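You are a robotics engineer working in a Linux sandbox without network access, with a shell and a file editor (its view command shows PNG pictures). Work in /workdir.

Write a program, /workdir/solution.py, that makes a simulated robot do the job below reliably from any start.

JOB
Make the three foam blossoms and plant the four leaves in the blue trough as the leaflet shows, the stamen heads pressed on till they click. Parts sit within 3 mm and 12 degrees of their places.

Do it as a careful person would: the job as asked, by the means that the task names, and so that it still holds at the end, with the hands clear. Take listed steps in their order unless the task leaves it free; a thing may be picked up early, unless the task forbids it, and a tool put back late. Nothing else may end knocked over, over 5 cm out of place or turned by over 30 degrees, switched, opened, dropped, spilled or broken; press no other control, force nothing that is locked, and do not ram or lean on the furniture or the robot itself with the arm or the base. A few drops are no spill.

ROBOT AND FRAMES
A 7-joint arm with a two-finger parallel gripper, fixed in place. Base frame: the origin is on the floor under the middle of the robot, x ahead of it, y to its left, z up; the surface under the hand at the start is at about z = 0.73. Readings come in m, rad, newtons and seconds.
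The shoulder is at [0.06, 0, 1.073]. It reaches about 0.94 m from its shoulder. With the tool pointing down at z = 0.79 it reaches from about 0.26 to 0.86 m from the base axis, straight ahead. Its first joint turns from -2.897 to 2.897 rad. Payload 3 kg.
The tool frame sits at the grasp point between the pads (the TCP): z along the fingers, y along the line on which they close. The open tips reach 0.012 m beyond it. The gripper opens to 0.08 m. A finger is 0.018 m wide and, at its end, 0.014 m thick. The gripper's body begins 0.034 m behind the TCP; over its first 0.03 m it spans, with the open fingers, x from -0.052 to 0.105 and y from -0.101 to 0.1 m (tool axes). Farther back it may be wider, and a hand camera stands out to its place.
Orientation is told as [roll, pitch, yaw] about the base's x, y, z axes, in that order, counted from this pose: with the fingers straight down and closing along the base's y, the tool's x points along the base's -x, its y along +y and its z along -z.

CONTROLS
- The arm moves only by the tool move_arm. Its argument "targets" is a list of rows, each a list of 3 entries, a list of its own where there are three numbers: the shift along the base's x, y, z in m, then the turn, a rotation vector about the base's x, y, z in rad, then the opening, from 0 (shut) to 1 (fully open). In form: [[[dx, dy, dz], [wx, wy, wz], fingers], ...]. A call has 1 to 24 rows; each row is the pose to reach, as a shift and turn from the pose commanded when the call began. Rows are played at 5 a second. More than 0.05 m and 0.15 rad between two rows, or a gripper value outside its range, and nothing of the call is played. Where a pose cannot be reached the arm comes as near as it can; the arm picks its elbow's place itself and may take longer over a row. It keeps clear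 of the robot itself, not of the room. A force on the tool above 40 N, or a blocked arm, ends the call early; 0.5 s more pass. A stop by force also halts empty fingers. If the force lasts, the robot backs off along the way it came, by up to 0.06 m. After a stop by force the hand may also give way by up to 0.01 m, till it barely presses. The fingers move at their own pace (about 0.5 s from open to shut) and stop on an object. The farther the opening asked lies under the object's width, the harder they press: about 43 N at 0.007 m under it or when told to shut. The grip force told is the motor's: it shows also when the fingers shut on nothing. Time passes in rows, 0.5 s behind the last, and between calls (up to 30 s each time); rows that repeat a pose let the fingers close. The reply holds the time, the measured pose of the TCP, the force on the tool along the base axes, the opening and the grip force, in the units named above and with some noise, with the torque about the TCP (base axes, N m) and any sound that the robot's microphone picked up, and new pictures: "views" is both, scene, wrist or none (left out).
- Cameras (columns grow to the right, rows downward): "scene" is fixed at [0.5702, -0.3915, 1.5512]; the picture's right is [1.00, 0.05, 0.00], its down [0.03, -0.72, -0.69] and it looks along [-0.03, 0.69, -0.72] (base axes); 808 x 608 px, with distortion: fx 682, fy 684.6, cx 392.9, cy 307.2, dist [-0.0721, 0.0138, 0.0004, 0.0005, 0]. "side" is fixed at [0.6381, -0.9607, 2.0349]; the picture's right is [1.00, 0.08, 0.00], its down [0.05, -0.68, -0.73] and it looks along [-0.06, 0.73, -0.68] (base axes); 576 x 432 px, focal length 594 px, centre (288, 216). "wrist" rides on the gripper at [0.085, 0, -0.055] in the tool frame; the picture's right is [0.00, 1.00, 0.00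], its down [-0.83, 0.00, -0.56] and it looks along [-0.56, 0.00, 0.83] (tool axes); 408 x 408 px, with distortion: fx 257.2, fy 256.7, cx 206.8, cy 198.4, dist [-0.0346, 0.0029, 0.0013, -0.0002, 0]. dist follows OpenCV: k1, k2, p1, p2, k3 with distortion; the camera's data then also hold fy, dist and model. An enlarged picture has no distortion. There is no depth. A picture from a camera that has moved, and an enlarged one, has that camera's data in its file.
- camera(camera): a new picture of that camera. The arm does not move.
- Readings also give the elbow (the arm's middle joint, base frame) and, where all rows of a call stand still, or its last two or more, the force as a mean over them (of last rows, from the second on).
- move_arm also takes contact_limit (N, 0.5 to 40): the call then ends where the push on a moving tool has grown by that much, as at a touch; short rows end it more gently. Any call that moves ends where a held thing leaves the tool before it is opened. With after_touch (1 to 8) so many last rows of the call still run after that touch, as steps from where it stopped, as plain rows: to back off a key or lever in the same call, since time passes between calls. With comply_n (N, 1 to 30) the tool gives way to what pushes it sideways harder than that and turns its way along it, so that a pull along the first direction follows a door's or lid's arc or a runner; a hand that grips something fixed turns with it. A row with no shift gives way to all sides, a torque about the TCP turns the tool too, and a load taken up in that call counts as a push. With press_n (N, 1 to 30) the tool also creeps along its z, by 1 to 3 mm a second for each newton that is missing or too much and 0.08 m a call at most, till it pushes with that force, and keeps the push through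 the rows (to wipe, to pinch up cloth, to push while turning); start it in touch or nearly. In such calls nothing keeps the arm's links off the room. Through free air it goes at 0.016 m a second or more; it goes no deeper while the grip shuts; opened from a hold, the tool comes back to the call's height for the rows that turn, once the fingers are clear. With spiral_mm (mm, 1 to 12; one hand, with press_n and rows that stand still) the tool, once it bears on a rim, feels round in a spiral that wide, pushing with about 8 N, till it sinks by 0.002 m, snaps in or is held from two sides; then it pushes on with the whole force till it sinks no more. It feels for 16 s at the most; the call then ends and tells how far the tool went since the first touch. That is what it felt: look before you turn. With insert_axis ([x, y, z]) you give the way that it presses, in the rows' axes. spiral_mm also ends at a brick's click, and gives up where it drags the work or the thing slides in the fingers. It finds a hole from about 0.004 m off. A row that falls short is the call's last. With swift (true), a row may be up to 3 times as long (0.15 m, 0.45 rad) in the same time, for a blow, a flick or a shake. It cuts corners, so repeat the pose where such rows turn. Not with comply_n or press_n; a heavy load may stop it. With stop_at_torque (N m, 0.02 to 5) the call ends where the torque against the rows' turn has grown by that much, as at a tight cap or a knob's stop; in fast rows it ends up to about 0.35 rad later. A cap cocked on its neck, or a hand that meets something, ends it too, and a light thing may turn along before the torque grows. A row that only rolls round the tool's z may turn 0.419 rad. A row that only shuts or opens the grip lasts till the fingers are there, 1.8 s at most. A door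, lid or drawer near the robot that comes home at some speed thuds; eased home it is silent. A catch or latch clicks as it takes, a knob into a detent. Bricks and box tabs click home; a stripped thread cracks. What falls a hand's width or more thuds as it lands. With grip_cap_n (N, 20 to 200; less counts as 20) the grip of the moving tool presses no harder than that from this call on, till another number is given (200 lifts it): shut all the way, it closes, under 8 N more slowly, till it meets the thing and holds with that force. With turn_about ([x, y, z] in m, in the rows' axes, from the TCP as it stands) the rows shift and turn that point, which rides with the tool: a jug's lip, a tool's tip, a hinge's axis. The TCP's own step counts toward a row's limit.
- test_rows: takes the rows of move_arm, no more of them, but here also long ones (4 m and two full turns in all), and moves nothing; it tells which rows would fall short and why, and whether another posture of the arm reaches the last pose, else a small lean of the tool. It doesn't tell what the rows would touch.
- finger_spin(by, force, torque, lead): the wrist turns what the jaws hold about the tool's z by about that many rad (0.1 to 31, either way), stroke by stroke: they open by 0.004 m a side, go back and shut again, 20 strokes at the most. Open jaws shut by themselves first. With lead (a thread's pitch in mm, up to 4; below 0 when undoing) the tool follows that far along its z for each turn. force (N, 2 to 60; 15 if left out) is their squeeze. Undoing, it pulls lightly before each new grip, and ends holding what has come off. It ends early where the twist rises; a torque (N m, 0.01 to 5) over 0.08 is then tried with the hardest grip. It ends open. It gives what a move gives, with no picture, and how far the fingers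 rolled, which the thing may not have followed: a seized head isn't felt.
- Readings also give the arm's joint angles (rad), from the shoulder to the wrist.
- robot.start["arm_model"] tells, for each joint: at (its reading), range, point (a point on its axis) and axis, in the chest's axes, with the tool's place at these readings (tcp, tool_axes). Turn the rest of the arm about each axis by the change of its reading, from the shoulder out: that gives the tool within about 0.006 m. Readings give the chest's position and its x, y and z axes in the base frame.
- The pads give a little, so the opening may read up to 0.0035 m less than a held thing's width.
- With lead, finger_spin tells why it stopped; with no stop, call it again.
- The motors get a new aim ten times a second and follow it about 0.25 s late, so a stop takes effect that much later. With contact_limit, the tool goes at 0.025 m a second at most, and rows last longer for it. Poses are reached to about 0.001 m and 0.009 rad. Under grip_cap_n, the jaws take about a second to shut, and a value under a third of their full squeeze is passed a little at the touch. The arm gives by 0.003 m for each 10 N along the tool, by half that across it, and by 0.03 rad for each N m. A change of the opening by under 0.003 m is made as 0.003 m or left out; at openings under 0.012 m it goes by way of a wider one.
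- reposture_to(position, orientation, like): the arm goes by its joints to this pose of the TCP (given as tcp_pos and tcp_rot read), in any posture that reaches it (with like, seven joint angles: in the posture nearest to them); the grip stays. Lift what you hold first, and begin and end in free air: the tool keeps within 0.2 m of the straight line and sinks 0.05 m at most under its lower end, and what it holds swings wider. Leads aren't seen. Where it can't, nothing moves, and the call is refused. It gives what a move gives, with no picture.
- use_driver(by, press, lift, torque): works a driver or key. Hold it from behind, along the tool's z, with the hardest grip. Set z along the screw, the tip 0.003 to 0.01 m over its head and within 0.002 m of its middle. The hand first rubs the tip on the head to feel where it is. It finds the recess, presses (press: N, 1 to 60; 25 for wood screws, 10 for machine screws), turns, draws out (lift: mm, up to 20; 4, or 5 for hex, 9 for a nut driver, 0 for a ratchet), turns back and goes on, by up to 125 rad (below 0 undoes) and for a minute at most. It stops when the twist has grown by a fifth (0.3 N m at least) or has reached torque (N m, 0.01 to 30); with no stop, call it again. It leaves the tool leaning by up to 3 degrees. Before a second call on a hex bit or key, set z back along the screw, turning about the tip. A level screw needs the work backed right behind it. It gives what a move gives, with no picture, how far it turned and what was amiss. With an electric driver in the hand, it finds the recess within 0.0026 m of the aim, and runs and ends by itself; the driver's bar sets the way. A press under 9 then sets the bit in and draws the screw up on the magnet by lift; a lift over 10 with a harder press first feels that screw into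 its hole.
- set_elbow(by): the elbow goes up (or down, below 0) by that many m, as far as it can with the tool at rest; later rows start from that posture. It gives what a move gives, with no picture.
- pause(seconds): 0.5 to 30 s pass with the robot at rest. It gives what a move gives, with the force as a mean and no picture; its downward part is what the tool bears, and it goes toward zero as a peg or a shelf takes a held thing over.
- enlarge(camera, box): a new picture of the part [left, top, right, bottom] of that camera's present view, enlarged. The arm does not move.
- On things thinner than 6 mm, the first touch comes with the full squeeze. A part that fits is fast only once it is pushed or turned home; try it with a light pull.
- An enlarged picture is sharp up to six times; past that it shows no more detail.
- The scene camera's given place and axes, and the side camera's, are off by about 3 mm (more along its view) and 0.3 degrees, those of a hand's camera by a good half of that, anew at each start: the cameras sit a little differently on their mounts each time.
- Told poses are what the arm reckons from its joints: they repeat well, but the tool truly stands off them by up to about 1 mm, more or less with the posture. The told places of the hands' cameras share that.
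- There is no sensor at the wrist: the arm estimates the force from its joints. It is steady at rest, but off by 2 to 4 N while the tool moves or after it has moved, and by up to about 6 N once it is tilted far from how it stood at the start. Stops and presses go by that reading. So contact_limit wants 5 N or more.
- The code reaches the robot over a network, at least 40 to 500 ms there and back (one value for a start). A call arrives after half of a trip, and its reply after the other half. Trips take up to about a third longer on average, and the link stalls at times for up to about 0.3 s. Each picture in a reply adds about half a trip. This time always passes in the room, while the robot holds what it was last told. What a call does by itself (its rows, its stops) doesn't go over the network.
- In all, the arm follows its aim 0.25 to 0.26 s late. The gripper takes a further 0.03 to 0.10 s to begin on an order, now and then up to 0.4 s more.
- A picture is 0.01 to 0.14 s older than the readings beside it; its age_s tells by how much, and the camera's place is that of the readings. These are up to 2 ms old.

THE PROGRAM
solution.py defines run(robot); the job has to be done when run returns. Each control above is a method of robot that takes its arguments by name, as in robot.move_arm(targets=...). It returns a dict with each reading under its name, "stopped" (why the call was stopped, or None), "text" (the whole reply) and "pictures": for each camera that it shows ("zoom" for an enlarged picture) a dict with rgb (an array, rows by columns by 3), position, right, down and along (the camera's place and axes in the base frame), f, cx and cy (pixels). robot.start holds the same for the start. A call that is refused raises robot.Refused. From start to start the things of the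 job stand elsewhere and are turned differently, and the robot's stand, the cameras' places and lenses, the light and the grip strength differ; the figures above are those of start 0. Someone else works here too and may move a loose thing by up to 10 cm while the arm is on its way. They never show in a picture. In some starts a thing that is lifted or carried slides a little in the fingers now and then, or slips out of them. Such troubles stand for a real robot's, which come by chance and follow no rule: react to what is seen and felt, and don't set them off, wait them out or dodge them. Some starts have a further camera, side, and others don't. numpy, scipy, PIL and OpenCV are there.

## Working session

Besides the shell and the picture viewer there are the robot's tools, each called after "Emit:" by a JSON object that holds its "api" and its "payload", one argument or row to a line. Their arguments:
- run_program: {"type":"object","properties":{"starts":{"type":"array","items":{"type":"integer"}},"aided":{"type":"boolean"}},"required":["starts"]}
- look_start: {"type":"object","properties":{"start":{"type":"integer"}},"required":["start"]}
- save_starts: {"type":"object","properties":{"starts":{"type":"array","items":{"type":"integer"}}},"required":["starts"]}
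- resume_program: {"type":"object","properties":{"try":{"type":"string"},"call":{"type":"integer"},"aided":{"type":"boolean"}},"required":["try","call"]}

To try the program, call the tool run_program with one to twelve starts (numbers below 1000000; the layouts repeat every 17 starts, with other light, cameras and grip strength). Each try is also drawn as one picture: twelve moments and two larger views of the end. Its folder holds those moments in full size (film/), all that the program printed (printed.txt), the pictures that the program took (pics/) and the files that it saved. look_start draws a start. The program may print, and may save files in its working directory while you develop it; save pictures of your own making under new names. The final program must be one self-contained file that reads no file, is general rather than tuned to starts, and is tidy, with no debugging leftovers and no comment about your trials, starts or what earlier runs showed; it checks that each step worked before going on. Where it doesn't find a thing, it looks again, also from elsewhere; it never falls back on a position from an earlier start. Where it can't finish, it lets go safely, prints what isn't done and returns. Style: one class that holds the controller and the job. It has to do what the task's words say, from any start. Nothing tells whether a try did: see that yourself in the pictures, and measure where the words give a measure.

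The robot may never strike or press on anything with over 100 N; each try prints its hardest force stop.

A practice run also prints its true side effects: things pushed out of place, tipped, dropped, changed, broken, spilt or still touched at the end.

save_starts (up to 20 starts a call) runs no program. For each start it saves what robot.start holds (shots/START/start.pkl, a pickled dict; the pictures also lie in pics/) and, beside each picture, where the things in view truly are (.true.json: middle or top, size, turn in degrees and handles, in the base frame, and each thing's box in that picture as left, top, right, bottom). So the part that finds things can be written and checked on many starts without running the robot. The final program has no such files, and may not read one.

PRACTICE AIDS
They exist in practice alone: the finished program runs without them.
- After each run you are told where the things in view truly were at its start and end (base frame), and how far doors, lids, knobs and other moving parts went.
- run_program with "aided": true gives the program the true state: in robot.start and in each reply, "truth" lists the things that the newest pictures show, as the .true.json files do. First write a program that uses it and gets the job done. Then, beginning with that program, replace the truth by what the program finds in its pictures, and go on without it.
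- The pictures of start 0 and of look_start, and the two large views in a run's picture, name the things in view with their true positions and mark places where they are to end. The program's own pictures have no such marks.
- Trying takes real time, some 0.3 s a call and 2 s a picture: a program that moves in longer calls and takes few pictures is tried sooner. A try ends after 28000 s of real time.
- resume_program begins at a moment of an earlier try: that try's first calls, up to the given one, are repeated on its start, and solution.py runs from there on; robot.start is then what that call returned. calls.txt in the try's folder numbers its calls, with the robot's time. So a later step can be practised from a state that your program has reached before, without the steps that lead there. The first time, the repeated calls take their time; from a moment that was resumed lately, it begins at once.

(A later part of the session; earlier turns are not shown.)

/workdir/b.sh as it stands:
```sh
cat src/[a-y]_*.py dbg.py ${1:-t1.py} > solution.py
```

```bash
cd /workdir && cat src/q_job.py src/r_hand.py src/z_run.py
```

```text
    # ------------------------------------------------------------ planning

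    def free_spots(self, near):
        """A few clear places on the mat, away from all that is tall, and in easy reach."""
        spots = np.array([(x, y, MAT[2, 1])
                          for x in np.arange(-0.37, 0.34, 0.02) for y in np.arange(-0.14, 0.09, 0.02)])
        spots, points = spots[support_height(spots) == MAT[2, 1]], np.concatenate([EDGES, self.things()])
        low, tall = [cKDTree(some[:, :2]).query(spots[:, :2])[0] for some in (points, points[points[:, 2] > -0.01])]
        reach = np.linalg.norm((spots - self.arm.points[0])[:, :2], axis=1)
        cost = (np.maximum(0, 0.05 - low) * 100 + np.maximum(0, 0.11 - tall) * 40
                + np.maximum(0.08, np.abs(reach - 0.58)) * 12 + np.linalg.norm(spots - near, axis=1))
        best = []
        for _ in range(3):
            best.append(spots[cost.argmin()])
            cost += np.linalg.norm(spots - best[-1], axis=1) < 0.07
        return best

    def targets(self, slot, part):
        """The poses in which the part might be let go: in its place, or where it can be taken better."""
        others = cKDTree(np.concatenate([self.fixed_points(), self.loose_points(part)]))
        aside = part.rests + (stand_targets(self.trough) if part.kind == "leaf" else [])
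        aside = [target for target in aside if others.query(part_points(part, target.pose))[0].min() > 0.008]
        end_on = part is self.held and part.kind == "head" and sight_angle(inverse(part.in_hand)) < SIDE_ON - 10
        return aside + (home_targets(slot, self.trough) if slot.name and not end_on else [])

    def reach_costs(self, tools):
        """Postures for the poses, and their costs; the hand must also get away from there, upwards and backwards."""
        postures, cost = self.best_postures(tools, self.things())
        for away in (shifted(tools, UP * 0.045), backed_off(tools)):
            after, reached = solve(self.arm, away, postures, 10)
            cost += np.where(reached & (np.abs(after - postures).max(1) < 0.6), strain(self.arm, after) / 2, np.inf)
        return postures, cost

    def best_placing(self, part, grasps, targets):
        """The cheapest pair of a grasp and a target, with the arm's postures for taking and for setting down."""
        count, best, held = len(grasps.cost), Record(cost=np.inf), part is self.held
        table = Record(poses=np.array([each.pose for each in targets]),
                       stands=np.array([each.role == "stand" for each in targets]))
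        cost = np.add.outer([target.cost for target in targets], grasps.cost).ravel()
        for first in range(0, len(cost), 20000):
            pairs = np.arange(first, min(first + 20000, len(cost)))
            tools, lifts = pairings(table, grasps, pairs)
            shallow = np.where(lifts < (12 if held else 10.5) * MM, 0.04 * (lifts / MM) ** 2, np.inf)
            cost[pairs] += lean_cost(self.arm, tools) + shallow
        order, fixed, loose = np.flatnonzero(np.isfinite(cost)), self.fixed_points(), self.loose_points(part)
        first, taking = np.tile(self.posture, (count, 1)), np.full(count, 0 if held else np.nan)
        for batch in np.array_split(order[np.argsort(cost[order])], len(order) // 150 + 1):
            if not len(batch) or cost[batch[0]] > best.cost - 0.8:
                break
            batch = batch[~np.isinf(taking[batch % count])]
            cost[batch] += crowding_cost(pairings(table, grasps, batch)[0], grasps.spread[batch % count], fixed, loose)
            batch = batch[np.argsort(cost[batch])[:min(50, np.sum(cost[batch] < best.cost))]]
            if not len(batch):
                continue
            new = np.unique(batch[np.isnan(taking[batch % count])] % count)
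            if len(new):
                first[new], taking[new] = self.reach_costs(part.pose @ grasps.tools[new])
            tools, lifts = pairings(table, grasps, batch)
            last, setting = self.reach_costs(tools)
            total = cost[batch] + taking[batch % count] + setting
            if total.min() < best.cost:
                k = total.argmin()
                target, grasp = Record(**vars(targets[batch[k] // count])), batch[k] % count
                target.pose, target.rise = shifted(target.pose, target.way * lifts[k]), target.rise - lifts[k]
                best = Record(cost=total[k], grasp=chosen(grasps, grasp), target=target,
                              first=first[grasp], last=last[k])
        return best if best.cost < np.inf else None

    def possible(self, part, grasps):
        """Those of the grasps for which there is room; one that would catch another part too is a last resort."""
        place = shifted(part.pose, UP * np.clip(-room_gap(apply(part.pose, MODELS[part.kind].vertices)).min(), -MM, MM))
        grasps, loose = rated(grasps, lean_cost(self.arm, place @ grasps.tools)), self.loose_points(part)
        grasps = rated(grasps, crowding_cost(place @ grasps.tools, grasps.spread, self.fixed_points(), loose))
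        near = loose[np.linalg.norm(loose - middle_of(part), axis=1) < 0.045]
        penalty = 8 if self.setbacks(part) > 2 else np.inf
        return rated(grasps, np.where(between_pads(place @ grasps.tools, grasps.spread, near), penalty, 0))

    def plan(self, part, slot):
        """The grasp that takes the part farthest towards its place, if any. After setbacks, chance has a say."""
        part.rests = rest_targets(part, self.free_spots(middle_of(part)))
        targets, whim = self.targets(slot, part), self.random.normal(size=(3, 3)) * min(1.2, 0.4 * self.setbacks(part))
        grasps = self.possible(part, GRASPS[part.kind])
        placing = self.best_placing(part, rated(grasps, np.sum(grasps.tools[:, :3, :3] * whim, (1, 2))), targets)
        for grasps in makeshift_grasps(part) if not placing else []:
            grasps = self.possible(part, grasps)
            grasps = rated(grasps, np.sum(grasps.tools[:, :3, :3] * whim, (1, 2)))
            if part.kind == "leaf":
                grasps = clear_of("leaf", grasps)
            placing = self.best_placing(part, chosen(grasps, np.argsort(grasps.cost)[:600]),
                                        [target for target in targets if target.role == "rest"])
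            if placing:
                break
        return placing

    def setbacks(self, part):
        return sum(np.linalg.norm(point - middle_of(part)) < 0.03 for point in self.awkward)

    # ------------------------------------------------------------ handling

    def go(self, goal, posture):
        """Goes through free air to the pose, in a posture like the given one."""
        self.travel(solve(self.arm, goal, posture[None], 12)[0][0])
        if not self.move(goal, rest=1):
            raise Trouble("the hand met something")

    def come_over(self, point):
        """Brings the tool to the point, pointing down."""
        tools = np.array([pose(point) @ spin(yaw) @ POINTING_DOWN for yaw in range(0, 360, 30)])
        postures, cost = self.best_postures(tools, self.things())
        cost += 9 * (hand_gap(tools, self.opening, self.things()) < 0)
        self.go(tools[cost.argmin()], postures[cost.argmin()])

    def take(self, part, placing):
        """Has a last look at the part from just over it, grips it and lifts it."""
        grasp, name = placing.grasp, NAMES[part.kind]
        self.set_fingers(grasp.spread)
        self.go(part.pose @ grasp.tools @ pose(UP * -APPROACH), placing.first)
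        view, flat = behind(self.snap(middle_of(part), 0.045), self.others(part)), lies_flat(part)
        fit = refine(MODELS[part.kind], part.pose, [view], (2.5, 1.5, 1, 0.7, 0.5), shift=(0.6, 0.6, 0.15),
                     tilt=0.4, twist=1, axes=np.eye(3) if flat else None)
        if fit.fit < 0.55:
            if fit.fit < 0.15:
                self.scan(middle_of(part))
            raise Trouble(f"the {name} is not where it was")
        part.pose, goal = fit.pose, fit.pose @ grasp.tools
        lowest = room_gap(apply(goal, np.concatenate([box_corners(box) for box in finger_boxes(self.opening)]))).min()
        goal = shifted(goal, UP * np.clip(0.5 * MM - lowest, 0, 2 * MM))
        self.align(goal @ pose(UP * -0.02))
        if not self.move(goal, 0.005, 1, contact_limit=10) and distance(self.tool, goal) > 3 * MM:
            self.move(goal @ pose(UP * -APPROACH), 0.008)
            raise Trouble(f"the fingers met something beside the {name}")
        self.grip(part, grasp)
        self.loose = [other for other in self.loose if other is not part]
        self.held, part.grasp = part, grasp
        part.in_hand = part.seat = grasp.askew @ inverse(self.tool) @ part.pose
        self.lift()
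        self.study_held(measured=False)

    def grip(self, part, grasp):
        """Closes the fingers; anew if they went too deep into a calyx, whose pointed sepals would lodge in the pads."""
        self.set_fingers(grasp.grip)
        for _ in range(3):
            if part.kind == "calyx" and self.reply["grip_width"] < grasp.grip - 0.8 * MM:
                self.set_fingers(grasp.spread)
                self.set_fingers(grasp.grip)

    def lift(self):
        """Lifts the held part, and draws it aside on the way where a planted leaf hangs over it or over the hand."""
        start, things, load, ways = self.tool, self.things(), part_points(self.held, self.held.in_hand), []
        sizes, nearest = (12, 24, 36) if self.held.pose[2, 3] < -0.012 else (), cKDTree(things)
        for aside in [0 * UP] + [size * bearing(degrees) for size in sizes for degrees in range(0, 360, 45)]:
            corners = np.outer((12, 22, 45), UP) + np.outer((0, 1, 1), aside)
            tools = np.array([shifted(start, shift) for shift in chain_points(corners, 5)])
            gap = np.minimum(hand_gap(tools, self.opening, things), nearest.query(carried(tools, load))[0].min(1))
            if not aside.any() or solve(self.arm, tools[-1], self.posture[None], 10)[1][0]:
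                ways.append((np.sum(np.maximum(0, 7 - gap / MM) ** 2) + np.linalg.norm(aside) / 4, corners))
        for shift in min(ways, key=lambda way: way[0])[1]:
            self.move(shifted(start, shift * MM), 0.006, 1)

    def gripping(self):
        return self.reply["finger_force"] > 0.45 and self.reply["grip_width"] > 0.4 * MM

    def check_hold(self):
        self.held.pose = self.tool @ self.held.in_hand
        if not self.gripping():
            raise Trouble(f"the {NAMES[self.held.kind]} is not in the fingers")

    def study_held(self, measured=True):
        """Measures how the part sits in the fingers; gives how far it has shifted there."""
        self.check_hold()
        part, before, width = self.held, self.held.in_hand, self.reply["grip_width"]
        view = behind(self.snap(middle_of(part), 0.022 if part.kind == "head" else 0.04), self.others())
        by_shank = part.kind == "leaf" and 4 * MM < width < SHANK
        squash = 0.93 - width / (SHANK if by_shank else part.grasp.width) if by_shank or part.kind in LAYERS else 0
        fit = held_fit(part.kind, part.seat, without_holes(view, self.trough), max(0, squash), measured)
        if fit.fit < 0.5:
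            raise Trouble(f"the {NAMES[part.kind]} can't be made out in the fingers")
        part.in_hand, part.seat = inverse(view.tool) @ fit.pose, fit.seat
        if by_shank and abs(part.in_hand[1, 2]) < 0.12:
            part.in_hand = pose(part.in_hand[:3, 3] * [1, 0, 1],
                                frame(part.in_hand[:3, 2] * [1, 0, 1], part.in_hand[:3, 0]))
        part.pose = view.tool @ part.in_hand
        return distance(before, part.in_hand) + 0.012 * np.linalg.norm(rotation_between(before, part.in_hand))

    def hover(self, slot, aside):
        """Brings the held part over the best target that its seat in the fingers allows."""
        part, measured = self.held, False
        for tries_left in range(5, -1, -1):
            grasp = Record(tools=inverse(part.in_hand)[None], cost=np.zeros(1), spread=part.grasp.spread[None])
            placing = self.best_placing(part, grasp, self.targets(slot, part))
            if not placing:
                raise Trouble(f"no way to set the {NAMES[part.kind]} down")
            target = placing.target
            self.go(shifted(target.pose, target.way * (target.rise + HOVER)) @ inverse(part.in_hand), placing.last)
            if self.study_held() > 2 * MM and tries_left:
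                continue
            slack = np.zeros(3) if target.role == "rest" else self.slack(target.pose[:3, 3])
            if slack is not None or measured or not tries_left:
                break
            self.follow_trough()
            measured = True
        aside = frame(target.way, (self.tool @ self.camera)[:3, 2])[:, :2] @ aside
        target.pose = shifted(target.pose, (0 if slack is None else slack) - aside)
        self.align(shifted(target.pose, target.way * (target.rise + HOVER)) @ inverse(part.in_hand))
        return target

    def lower(self, target):
        """Lowers the held part to the target. False, and back up, if it missed the pin or the hole:
        foam then gives way in the fingers, while a head stops the hand."""
        part, start, width = self.held, self.tool, self.reply["grip_width"]
        goal = target.pose @ inverse(part.in_hand)
        for depth, allowed in ((4.5 * MM, 3 * MM), (8.5 * MM, 1.8 * MM)) if target.rise > 0 else ():
            entered = shifted(goal, target.way * max(0.0, target.rise - depth))
            self.move(entered, 0.004, 1, contact_limit=7)
            wedged = part.kind in LAYERS and self.reply["grip_width"] > width + 0.9 * MM
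            blocked = wedged or distance(self.tool, entered) > 2.5 * MM
            slid = 0 if blocked or part.kind == "head" else self.study_held()
            if blocked or slid > allowed:
                self.move(start, 0.005, 1)
                self.study_held()
                return False
            if slid < 1.8 * MM or part.kind == "leaf":
                break
        self.move(goal, 0.005, 1, contact_limit=7)
        return True

    def press(self, slot):
        """Presses on the stamen head with the tips of the shut fingers, step by step, till it clicks."""
        self.set_fingers(0)
        top = (self.trough @ slot.pose)[:3, 3] + UP * (HEAD_HEIGHT + PAD_TIP)
        self.come_over(top + UP * 0.015)
        self.move(shifted(self.tool, top + UP * 0.005 - self.tool[:3, 3]), 0.005, 2)
        clicks, idle, steps = self.clicks, self.reply["wrist_force"][2], 0
        while (self.clicks == clicks and steps < 13 and self.reply["wrist_force"][2] - idle < 30
               and self.tool[2, 3] > top[2] - 0.006 and not self.reply["stopped"]):
            self.step(-2 * MM)
            steps += 1
        self.step(steps * 2 * MM + 0.015)

    def tamp(self, slot):
        """Pushes down a layer that has stuck on its pin, with a finger on either side of the pin."""
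        self.set_fingers(0.007)
        hub = (self.trough @ slot.pose)[:3, 3] + UP * (HUBS[slot.kind][1] * MM + PAD_TIP)
< truncated lines 245-294 >
...ays.stroke[best] / 2)

    def let_go(self):
        part = self.held
        self.set_fingers(part.grasp.spread)
        self.held, part.pose = None, self.tool @ part.in_hand
        self.loose.append(part)
        if part.kind == "calyx" and part.pose[2, 3] > 0.02:
            self.wipe_off(part)
        self.move(backed_off(self.tool), 0.008, 1)
        if part.kind == "calyx" and self.clinging() and self.shed():
            part.sure = False
            raise Trouble("the calyx stuck to a finger")

    def strip(self, depth, aside):
        """Pushes a finger down past the calyx that hangs on it and rests on something, and draws it away sideways."""
        start = self.tool
        for _ in range(16):
            if start[2, 3] - self.tool[2, 3] < depth and np.linalg.norm(self.reply["wrist_force"]) < 33:
                self.step(-2 * MM)
        self.move(shifted(self.tool, aside), 0.002, 1, contact_limit=12)
        self.move(shifted(start, aside), 0.002, 1, leeway=0.03)
        self.align(shifted(start, aside))

    def wipe_off(self, part):
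        """A calyx that follows a finger on its stem has a sepal lodged in the pad: strips it off there."""
        for _ in range(4):
            part.pose, across = self.tool @ part.in_hand, self.tool[:3, 1]
            view = self.snap(middle_of(part), 0.04)
            fit = max((refine(MODELS["calyx"], shifted(part.pose, across * y * MM), [view], shift=1.5, tilt=4, twist=8)
                       for y in (0, -5.5, 5.5)), key=lambda fit: fit.fit)
            aside = (fit.pose[:3, 3] - part.pose[:3, 3]) @ across
            if fit.fit < 0.7 or abs(aside) < 3.5 * MM:
                return
            self.strip(0.009, across * aside)

    def clinging(self):
        """The side, 1 or -1 along the tool's y, on whose pad something green hangs; 0 if both pads are bare."""
        view, shares = self.snap(apply(self.tool, UP * 0.008), 0.04), {0: 0.6}
        green = colour_patches(view, True, grain_at(view, self.tool[:3, 3]))["green"].astype(np.float32)
        for side in (1, -1):
            spots = [(x * MM, side * (self.opening / 2 - y * MM), 0.008) for x in range(-5, 6) for y in range(8, 20)]
            shares[side] = sample(green, pixels(view, apply(self.tool, spots))).mean()
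        return max(shares, key=shares.get)

    def shed(self):
        """Strips off a calyx that hangs on a pad, with that finger beside the rack; whether there was one."""
        self.come_over(RACK.mean(1) + [0, -0.05, 0.1])
        self.set_fingers(0.054)
        for count in range(5):
            side = self.clinging()
            if not side:
                return count > 0
            beside = pose([0, side * (np.ptp(RACK[0]) / 2 + 2 * MM - self.opening / 2), -PAD_TIP - 2 * MM])
            tools = np.array([pose([RACK[0].mean(), y, MAT[2, 1]]) @ spin(yaw) @ POINTING_DOWN @ beside
                              for y in np.arange(*RACK[1] + [0.04, -0.02], 0.01) for yaw in (-90, 90)])
            postures, cost = self.reach_costs(tools)
            cost += crowding_cost(tools, np.full(len(tools), self.opening), self.fixed_points(), self.loose_points())
            if np.isinf(cost.min()):
                break
            lowest = tools[cost.argmin()]
            self.go(backed_off(lowest), postures[cost.argmin()])
            self.align(shifted(lowest, UP * 0.022))
            self.strip(0.019, lowest[:3, 1] * side * 0.008)
            self.move(backed_off(self.tool), 0.008, 1)
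            self.scan(lowest[:3, 3])
        raise Trouble("a calyx does not come off its finger")

    def put(self, slot):
        """Sets the held part down in the slot or on its way there, and gives the target."""
        for aside in TRIES:
            target = self.hover(slot, aside * (1.7 if slot.kind == "leaf" else 1))
            if self.lower(target):
                self.let_go()
                return target
        raise Trouble(f"the {NAMES[self.held.kind]} keeps missing its place")

    def recover(self):
        """Gets the hand free and empty after a step that failed, and finds out where the part is."""
        part = self.held
        if box_gap(self.tool[:3, 3] * [1, 1, 0], TROUGH) < 0.05:
            self.doubtful = set(self.planted)
        self.step(0.03, 4)
        if part and self.gripping():
            spot = self.free_spots(self.tool[:3, 3])[0]
            self.come_over(spot + UP * 0.075)
            lowest = min(part_points(part, self.tool @ part.in_hand)[:, 2].min(), self.tool[2, 3] - PAD_TIP)
            self.move(shifted(self.tool, UP * (spot[2] + 0.004 - lowest)), 0.005, 1, contact_limit=6)
            self.let_go()
            self.scan(spot)
        elif part:
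            self.held = None
            self.set_fingers(part.grasp.spread + 0.01)
            known = sum(other.kind == part.kind and other.sure for other in self.loose)
            if part.kind == "calyx" and self.clinging():
                self.shed()
            self.scan(middle_of(part) * [1, 1, 0] + UP * MAT[2, 1])
            if sum(other.kind == part.kind and other.sure for other in self.loose) <= known:
                self.survey()

    # ------------------------------------------------------------ the job

    def pick_out(self, slot):
        """A loose part for the slot, whose pose is known well enough to take it; first those in the way."""
        def effort(part):
            middle = middle_of(part)
            in_the_way = 20 * over_trough(part) + 2 * (box_gap(middle, LANE) < 0)
            return (0.5 * self.setbacks(part) + 0.2 * np.linalg.norm(middle - slot.pose[:3, 3])
                    + 3 * (not part.sure) - in_the_way)

        searches = 0
        for _ in range(12):
            choice = [part for part in self.loose if COLOURS[part.kind] == COLOURS[slot.kind]
                      and (part.kind == slot.kind if part.sure else self.setbacks(part) < 3 + searches)]
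            if not choice:
                if searches == 2:
                    break
                searches += 1
                self.search()
                continue
            part = min(choice, key=effort)
            point = middle_of(part)
            if lies_flat(part) and not self.setbacks(part):
                part.pose = levelled(part.pose, support_height(point))
                return part
            self.inspect(point)
            near = [part for part in self.loose if np.linalg.norm((middle_of(part) - point)[:2]) < 0.042]
            found = [part for part in near if part.kind == slot.kind and part.sure]
            if found:
                return min(found, key=effort)
            self.awkward.append(point)
            if part.sure:
                self.scan(point)
        raise Impasse(f"no {NAMES[slot.kind]} was found")

    def sits_well(self, part, slot, from_here=True):
        """Measures a part that was let go, if need be from two sides; whether it is in its place."""
        views, head = [], part.kind == "head"
        slopes, reaches = ((35, 50), FINE_REACHES) if head else ((60, 90), REACHES)
        for here in (from_here and not head, False):
            middle = apply(self.trough @ slot.pose, MODELS[part.kind].middle)
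            views.append(self.snap(middle, 0.04) if here else self.look(middle, 0.04, 0.14, views, slopes))
            slack = self.slack(middle)
            if slack is None and not here:
                self.follow_trough()
            place = shifted(self.trough @ slot.pose, np.zeros(3) if slack is None else slack)
            guesses = [place, part.pose] + [place @ spin(yaw) for yaw in (-14, 14, -28, 28) if not head]
            view = behind(views[-1], self.others(part))
            fit = max((refine(MODELS[part.kind], T, [view], reaches, shift=(1, 1, 0.3), tilt=3, twist=8)
                       for T in guesses), key=lambda fit: fit.fit)
            part.sure = fit.fit > 0.5 or part.sure and len(views) > 1
            if fit.fit > 0.5:
                part.pose = fit.pose
                if is_at(part.kind, fit.pose, place, AT_FIRST if from_here or self.only_leaves() else AT_LAST):
                    return True
        return False

    def threaded(self, part, slot):
        """Whether the part is in the slot's hole or on its pin."""
        place = self.trough @ slot.pose
        off = np.abs(part.pose[:3, 3] - place[:3, 3]) / MM
        return (part.sure and np.hypot(*off[:2]) < 2.5 and off[2] < (2.5 if part.kind == "leaf" else 30)
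                and angle(part.pose[:3, 2], UP) < 12)

    def ease(self, part, slot):
        """Turns a leaf that points amiss, or tamps a layer that sits too high; whether there was need to."""
        place = self.trough @ slot.pose
        twist = wrapped(heading(place[:3, 0]) - heading(part.pose[:3, 0]), SYMMETRY[part.kind])
        if part.kind == "leaf":
            return 4 < abs(twist) < 70 and self.turn_leaf(part, twist)
        if part.kind in LAYERS and part.pose[2, 3] > place[2, 3] + 3 * AT_FIRST * MM and abs(twist) < 12 * AT_FIRST:
            self.tamp(slot)
            return True
        return False

    def secure(self, part, slot, from_here=False):
        """Plants a part that is in its place, or can be eased into it; whether it did."""
        for tries_left in (2, 1, 0):
            well = self.sits_well(part, slot, from_here and tries_left == 2)
            if not (tries_left and self.threaded(part, slot) and self.ease(part, slot)):
                break
        if well:
            self.plant(part, slot)
        return well

    def only_leaves(self):
        return all(part.kind == "leaf" for part in self.planted.values())

    def plant(self, part, slot):
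        self.loose = [other for other in self.loose if other is not part]
        self.planted[slot.name], self.awkward, part.sure = part, [], True
        self.doubtful.discard(slot.name)

    def carry(self, slot):
        """Takes a part as far towards the slot as one grasp allows. One that lies amiss in the trough is only laid
        aside, as after any mishap a layer is looked at again before it is covered."""
        part, clicks = self.pick_out(slot), self.clicks
        if slot.name and self.threaded(part, slot) and self.secure(part, slot):
            return
        if over_trough(part):
            self.doubtful = set(self.planted)
        elif slot.below and slot.below.name in self.doubtful:
            return self.review(slot.below)
        goal = anywhere(part) if slot.below and over_trough(part) else slot
        placing = self.plan(part, goal)
        self.awkward.append(middle_of(part))
        if not placing:
            return self.rake(part)
        self.take(part, placing)
        if self.put(goal).role != "home":
            return
        if part.kind == "head" and self.clicks > clicks:
            self.plant(part, slot)
        elif not self.secure(part, slot, True):
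            self.doubtful = set(self.planted)

    def review(self, slot):
        """Looks whether a part is still in its place; if it isn't, it counts as loose again."""
        self.loose.append(self.planted.pop(slot.name))
        self.secure(self.loose[-1], slot)

    def attempt(self, step, slot):
        """Tries a step. Where it fails, the hand is got free for the next."""
        for action in (lambda: step(slot), self.recover, self.recover):
            with suppress(Trouble, self.robot.Refused):
                return action()
        return self.recover()

    def fill(self, slot):
        """Brings a part to the slot, by way of other places where that takes a new grasp, and presses a head on."""
        clicks, presses = self.clicks, 0
        for tries in range(1, 28):
            if slot.below and slot.below.name not in self.planted:
                self.fill(slot.below)
            elif slot.name not in self.planted:
                self.attempt(self.carry if tries % 5 else self.clear_trough, slot)
            elif slot.kind != "head" or self.clicks > clicks:
                return
            elif presses == 5:
                return print(f"No click was heard from the {slot.name}.")
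            else:
                presses += 1
                self.attempt(self.press, slot)
                if self.clicks == clicks:
                    self.attempt(self.review, slot)
        raise Trouble(f"the {slot.name} could not be put in place")

    def set_aside(self, part):
        self.attempt(self.carry, anywhere(part))

    def clear_trough(self, slot):
        """Looks for parts that have fallen into the trough, and takes out those that the slot has no use for."""
        for x in (-0.08, 0.08):
            self.scan(apply(self.trough, (x, 0, 0)), 0.09)
        for part in [part for part in self.loose if part.sure and part.kind != slot.kind and over_trough(part)]:
            self.set_aside(part)

    def clear_lane(self):
        """Fetches the parts from behind the trough while the stems are bare, as the blossoms would bar the way."""
        for _ in range(8):
            barred = [part for part in self.loose
                      if part.sure and part.kind != "calyx" and box_gap(middle_of(part), LANE) < 0]
            if barred:
                self.set_aside(barred[0])

    def complete(self, kind):
        """Does one step of the leaflet, and makes good what has come out of place by its end."""
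        slots = [slot for slot in make_slots() if slot.kind == kind]
        for _ in range(4):
            for slot in slots:
                if slot.name not in self.planted:
                    self.fill(slot)
            for slot in slots if kind != "head" else []:
                self.attempt(self.review, slot)
            if all(slot.name in self.planted for slot in slots):
                return
        raise Trouble(f"a {NAMES[kind]} does not stay in place")

    def withdraw(self):
        """Sets down what may still be in the fingers, and takes the hand well away from the work."""
        if self.held:
            with suppress(Trouble):
                self.move(shifted(self.tool, UP * (BENCH[2, 1] - self.tool[2, 3])), 0.005, contact_limit=6)
            self.set_fingers(self.held.grasp.spread)
            self.held = None
        self.step(0.04)
        if self.planted:
            with suppress(Trouble, Impasse, self.robot.Refused):
                self.come_over(PARKING)

    def build(self):
        try:
            self.unhook()
            self.find_trough()
            self.survey()
            self.complete("leaf")
            self.clear_lane()
            for kind in (*LAYERS, "head", "leaf"):
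                self.complete(kind)
        except (Trouble, Impasse, self.robot.Refused) as trouble:
            print(f"Stopped: {trouble}.")
        self.withdraw()
        undone = [slot.name for slot in make_slots() if slot.name not in self.planted]
        print("Not done: " + ", ".join(undone) if undone else "All parts are in place.")


def run(robot):
    Florist(robot).build()
```

```bash
cd /workdir && cp -r src src_062 && sh b.sh && python3 -c "import solution" && cat t1.py
```

```text
def run(robot):
    f=fresh(robot); f.unhook(); f.find_trough(); f.survey(); carry_on(f)
```

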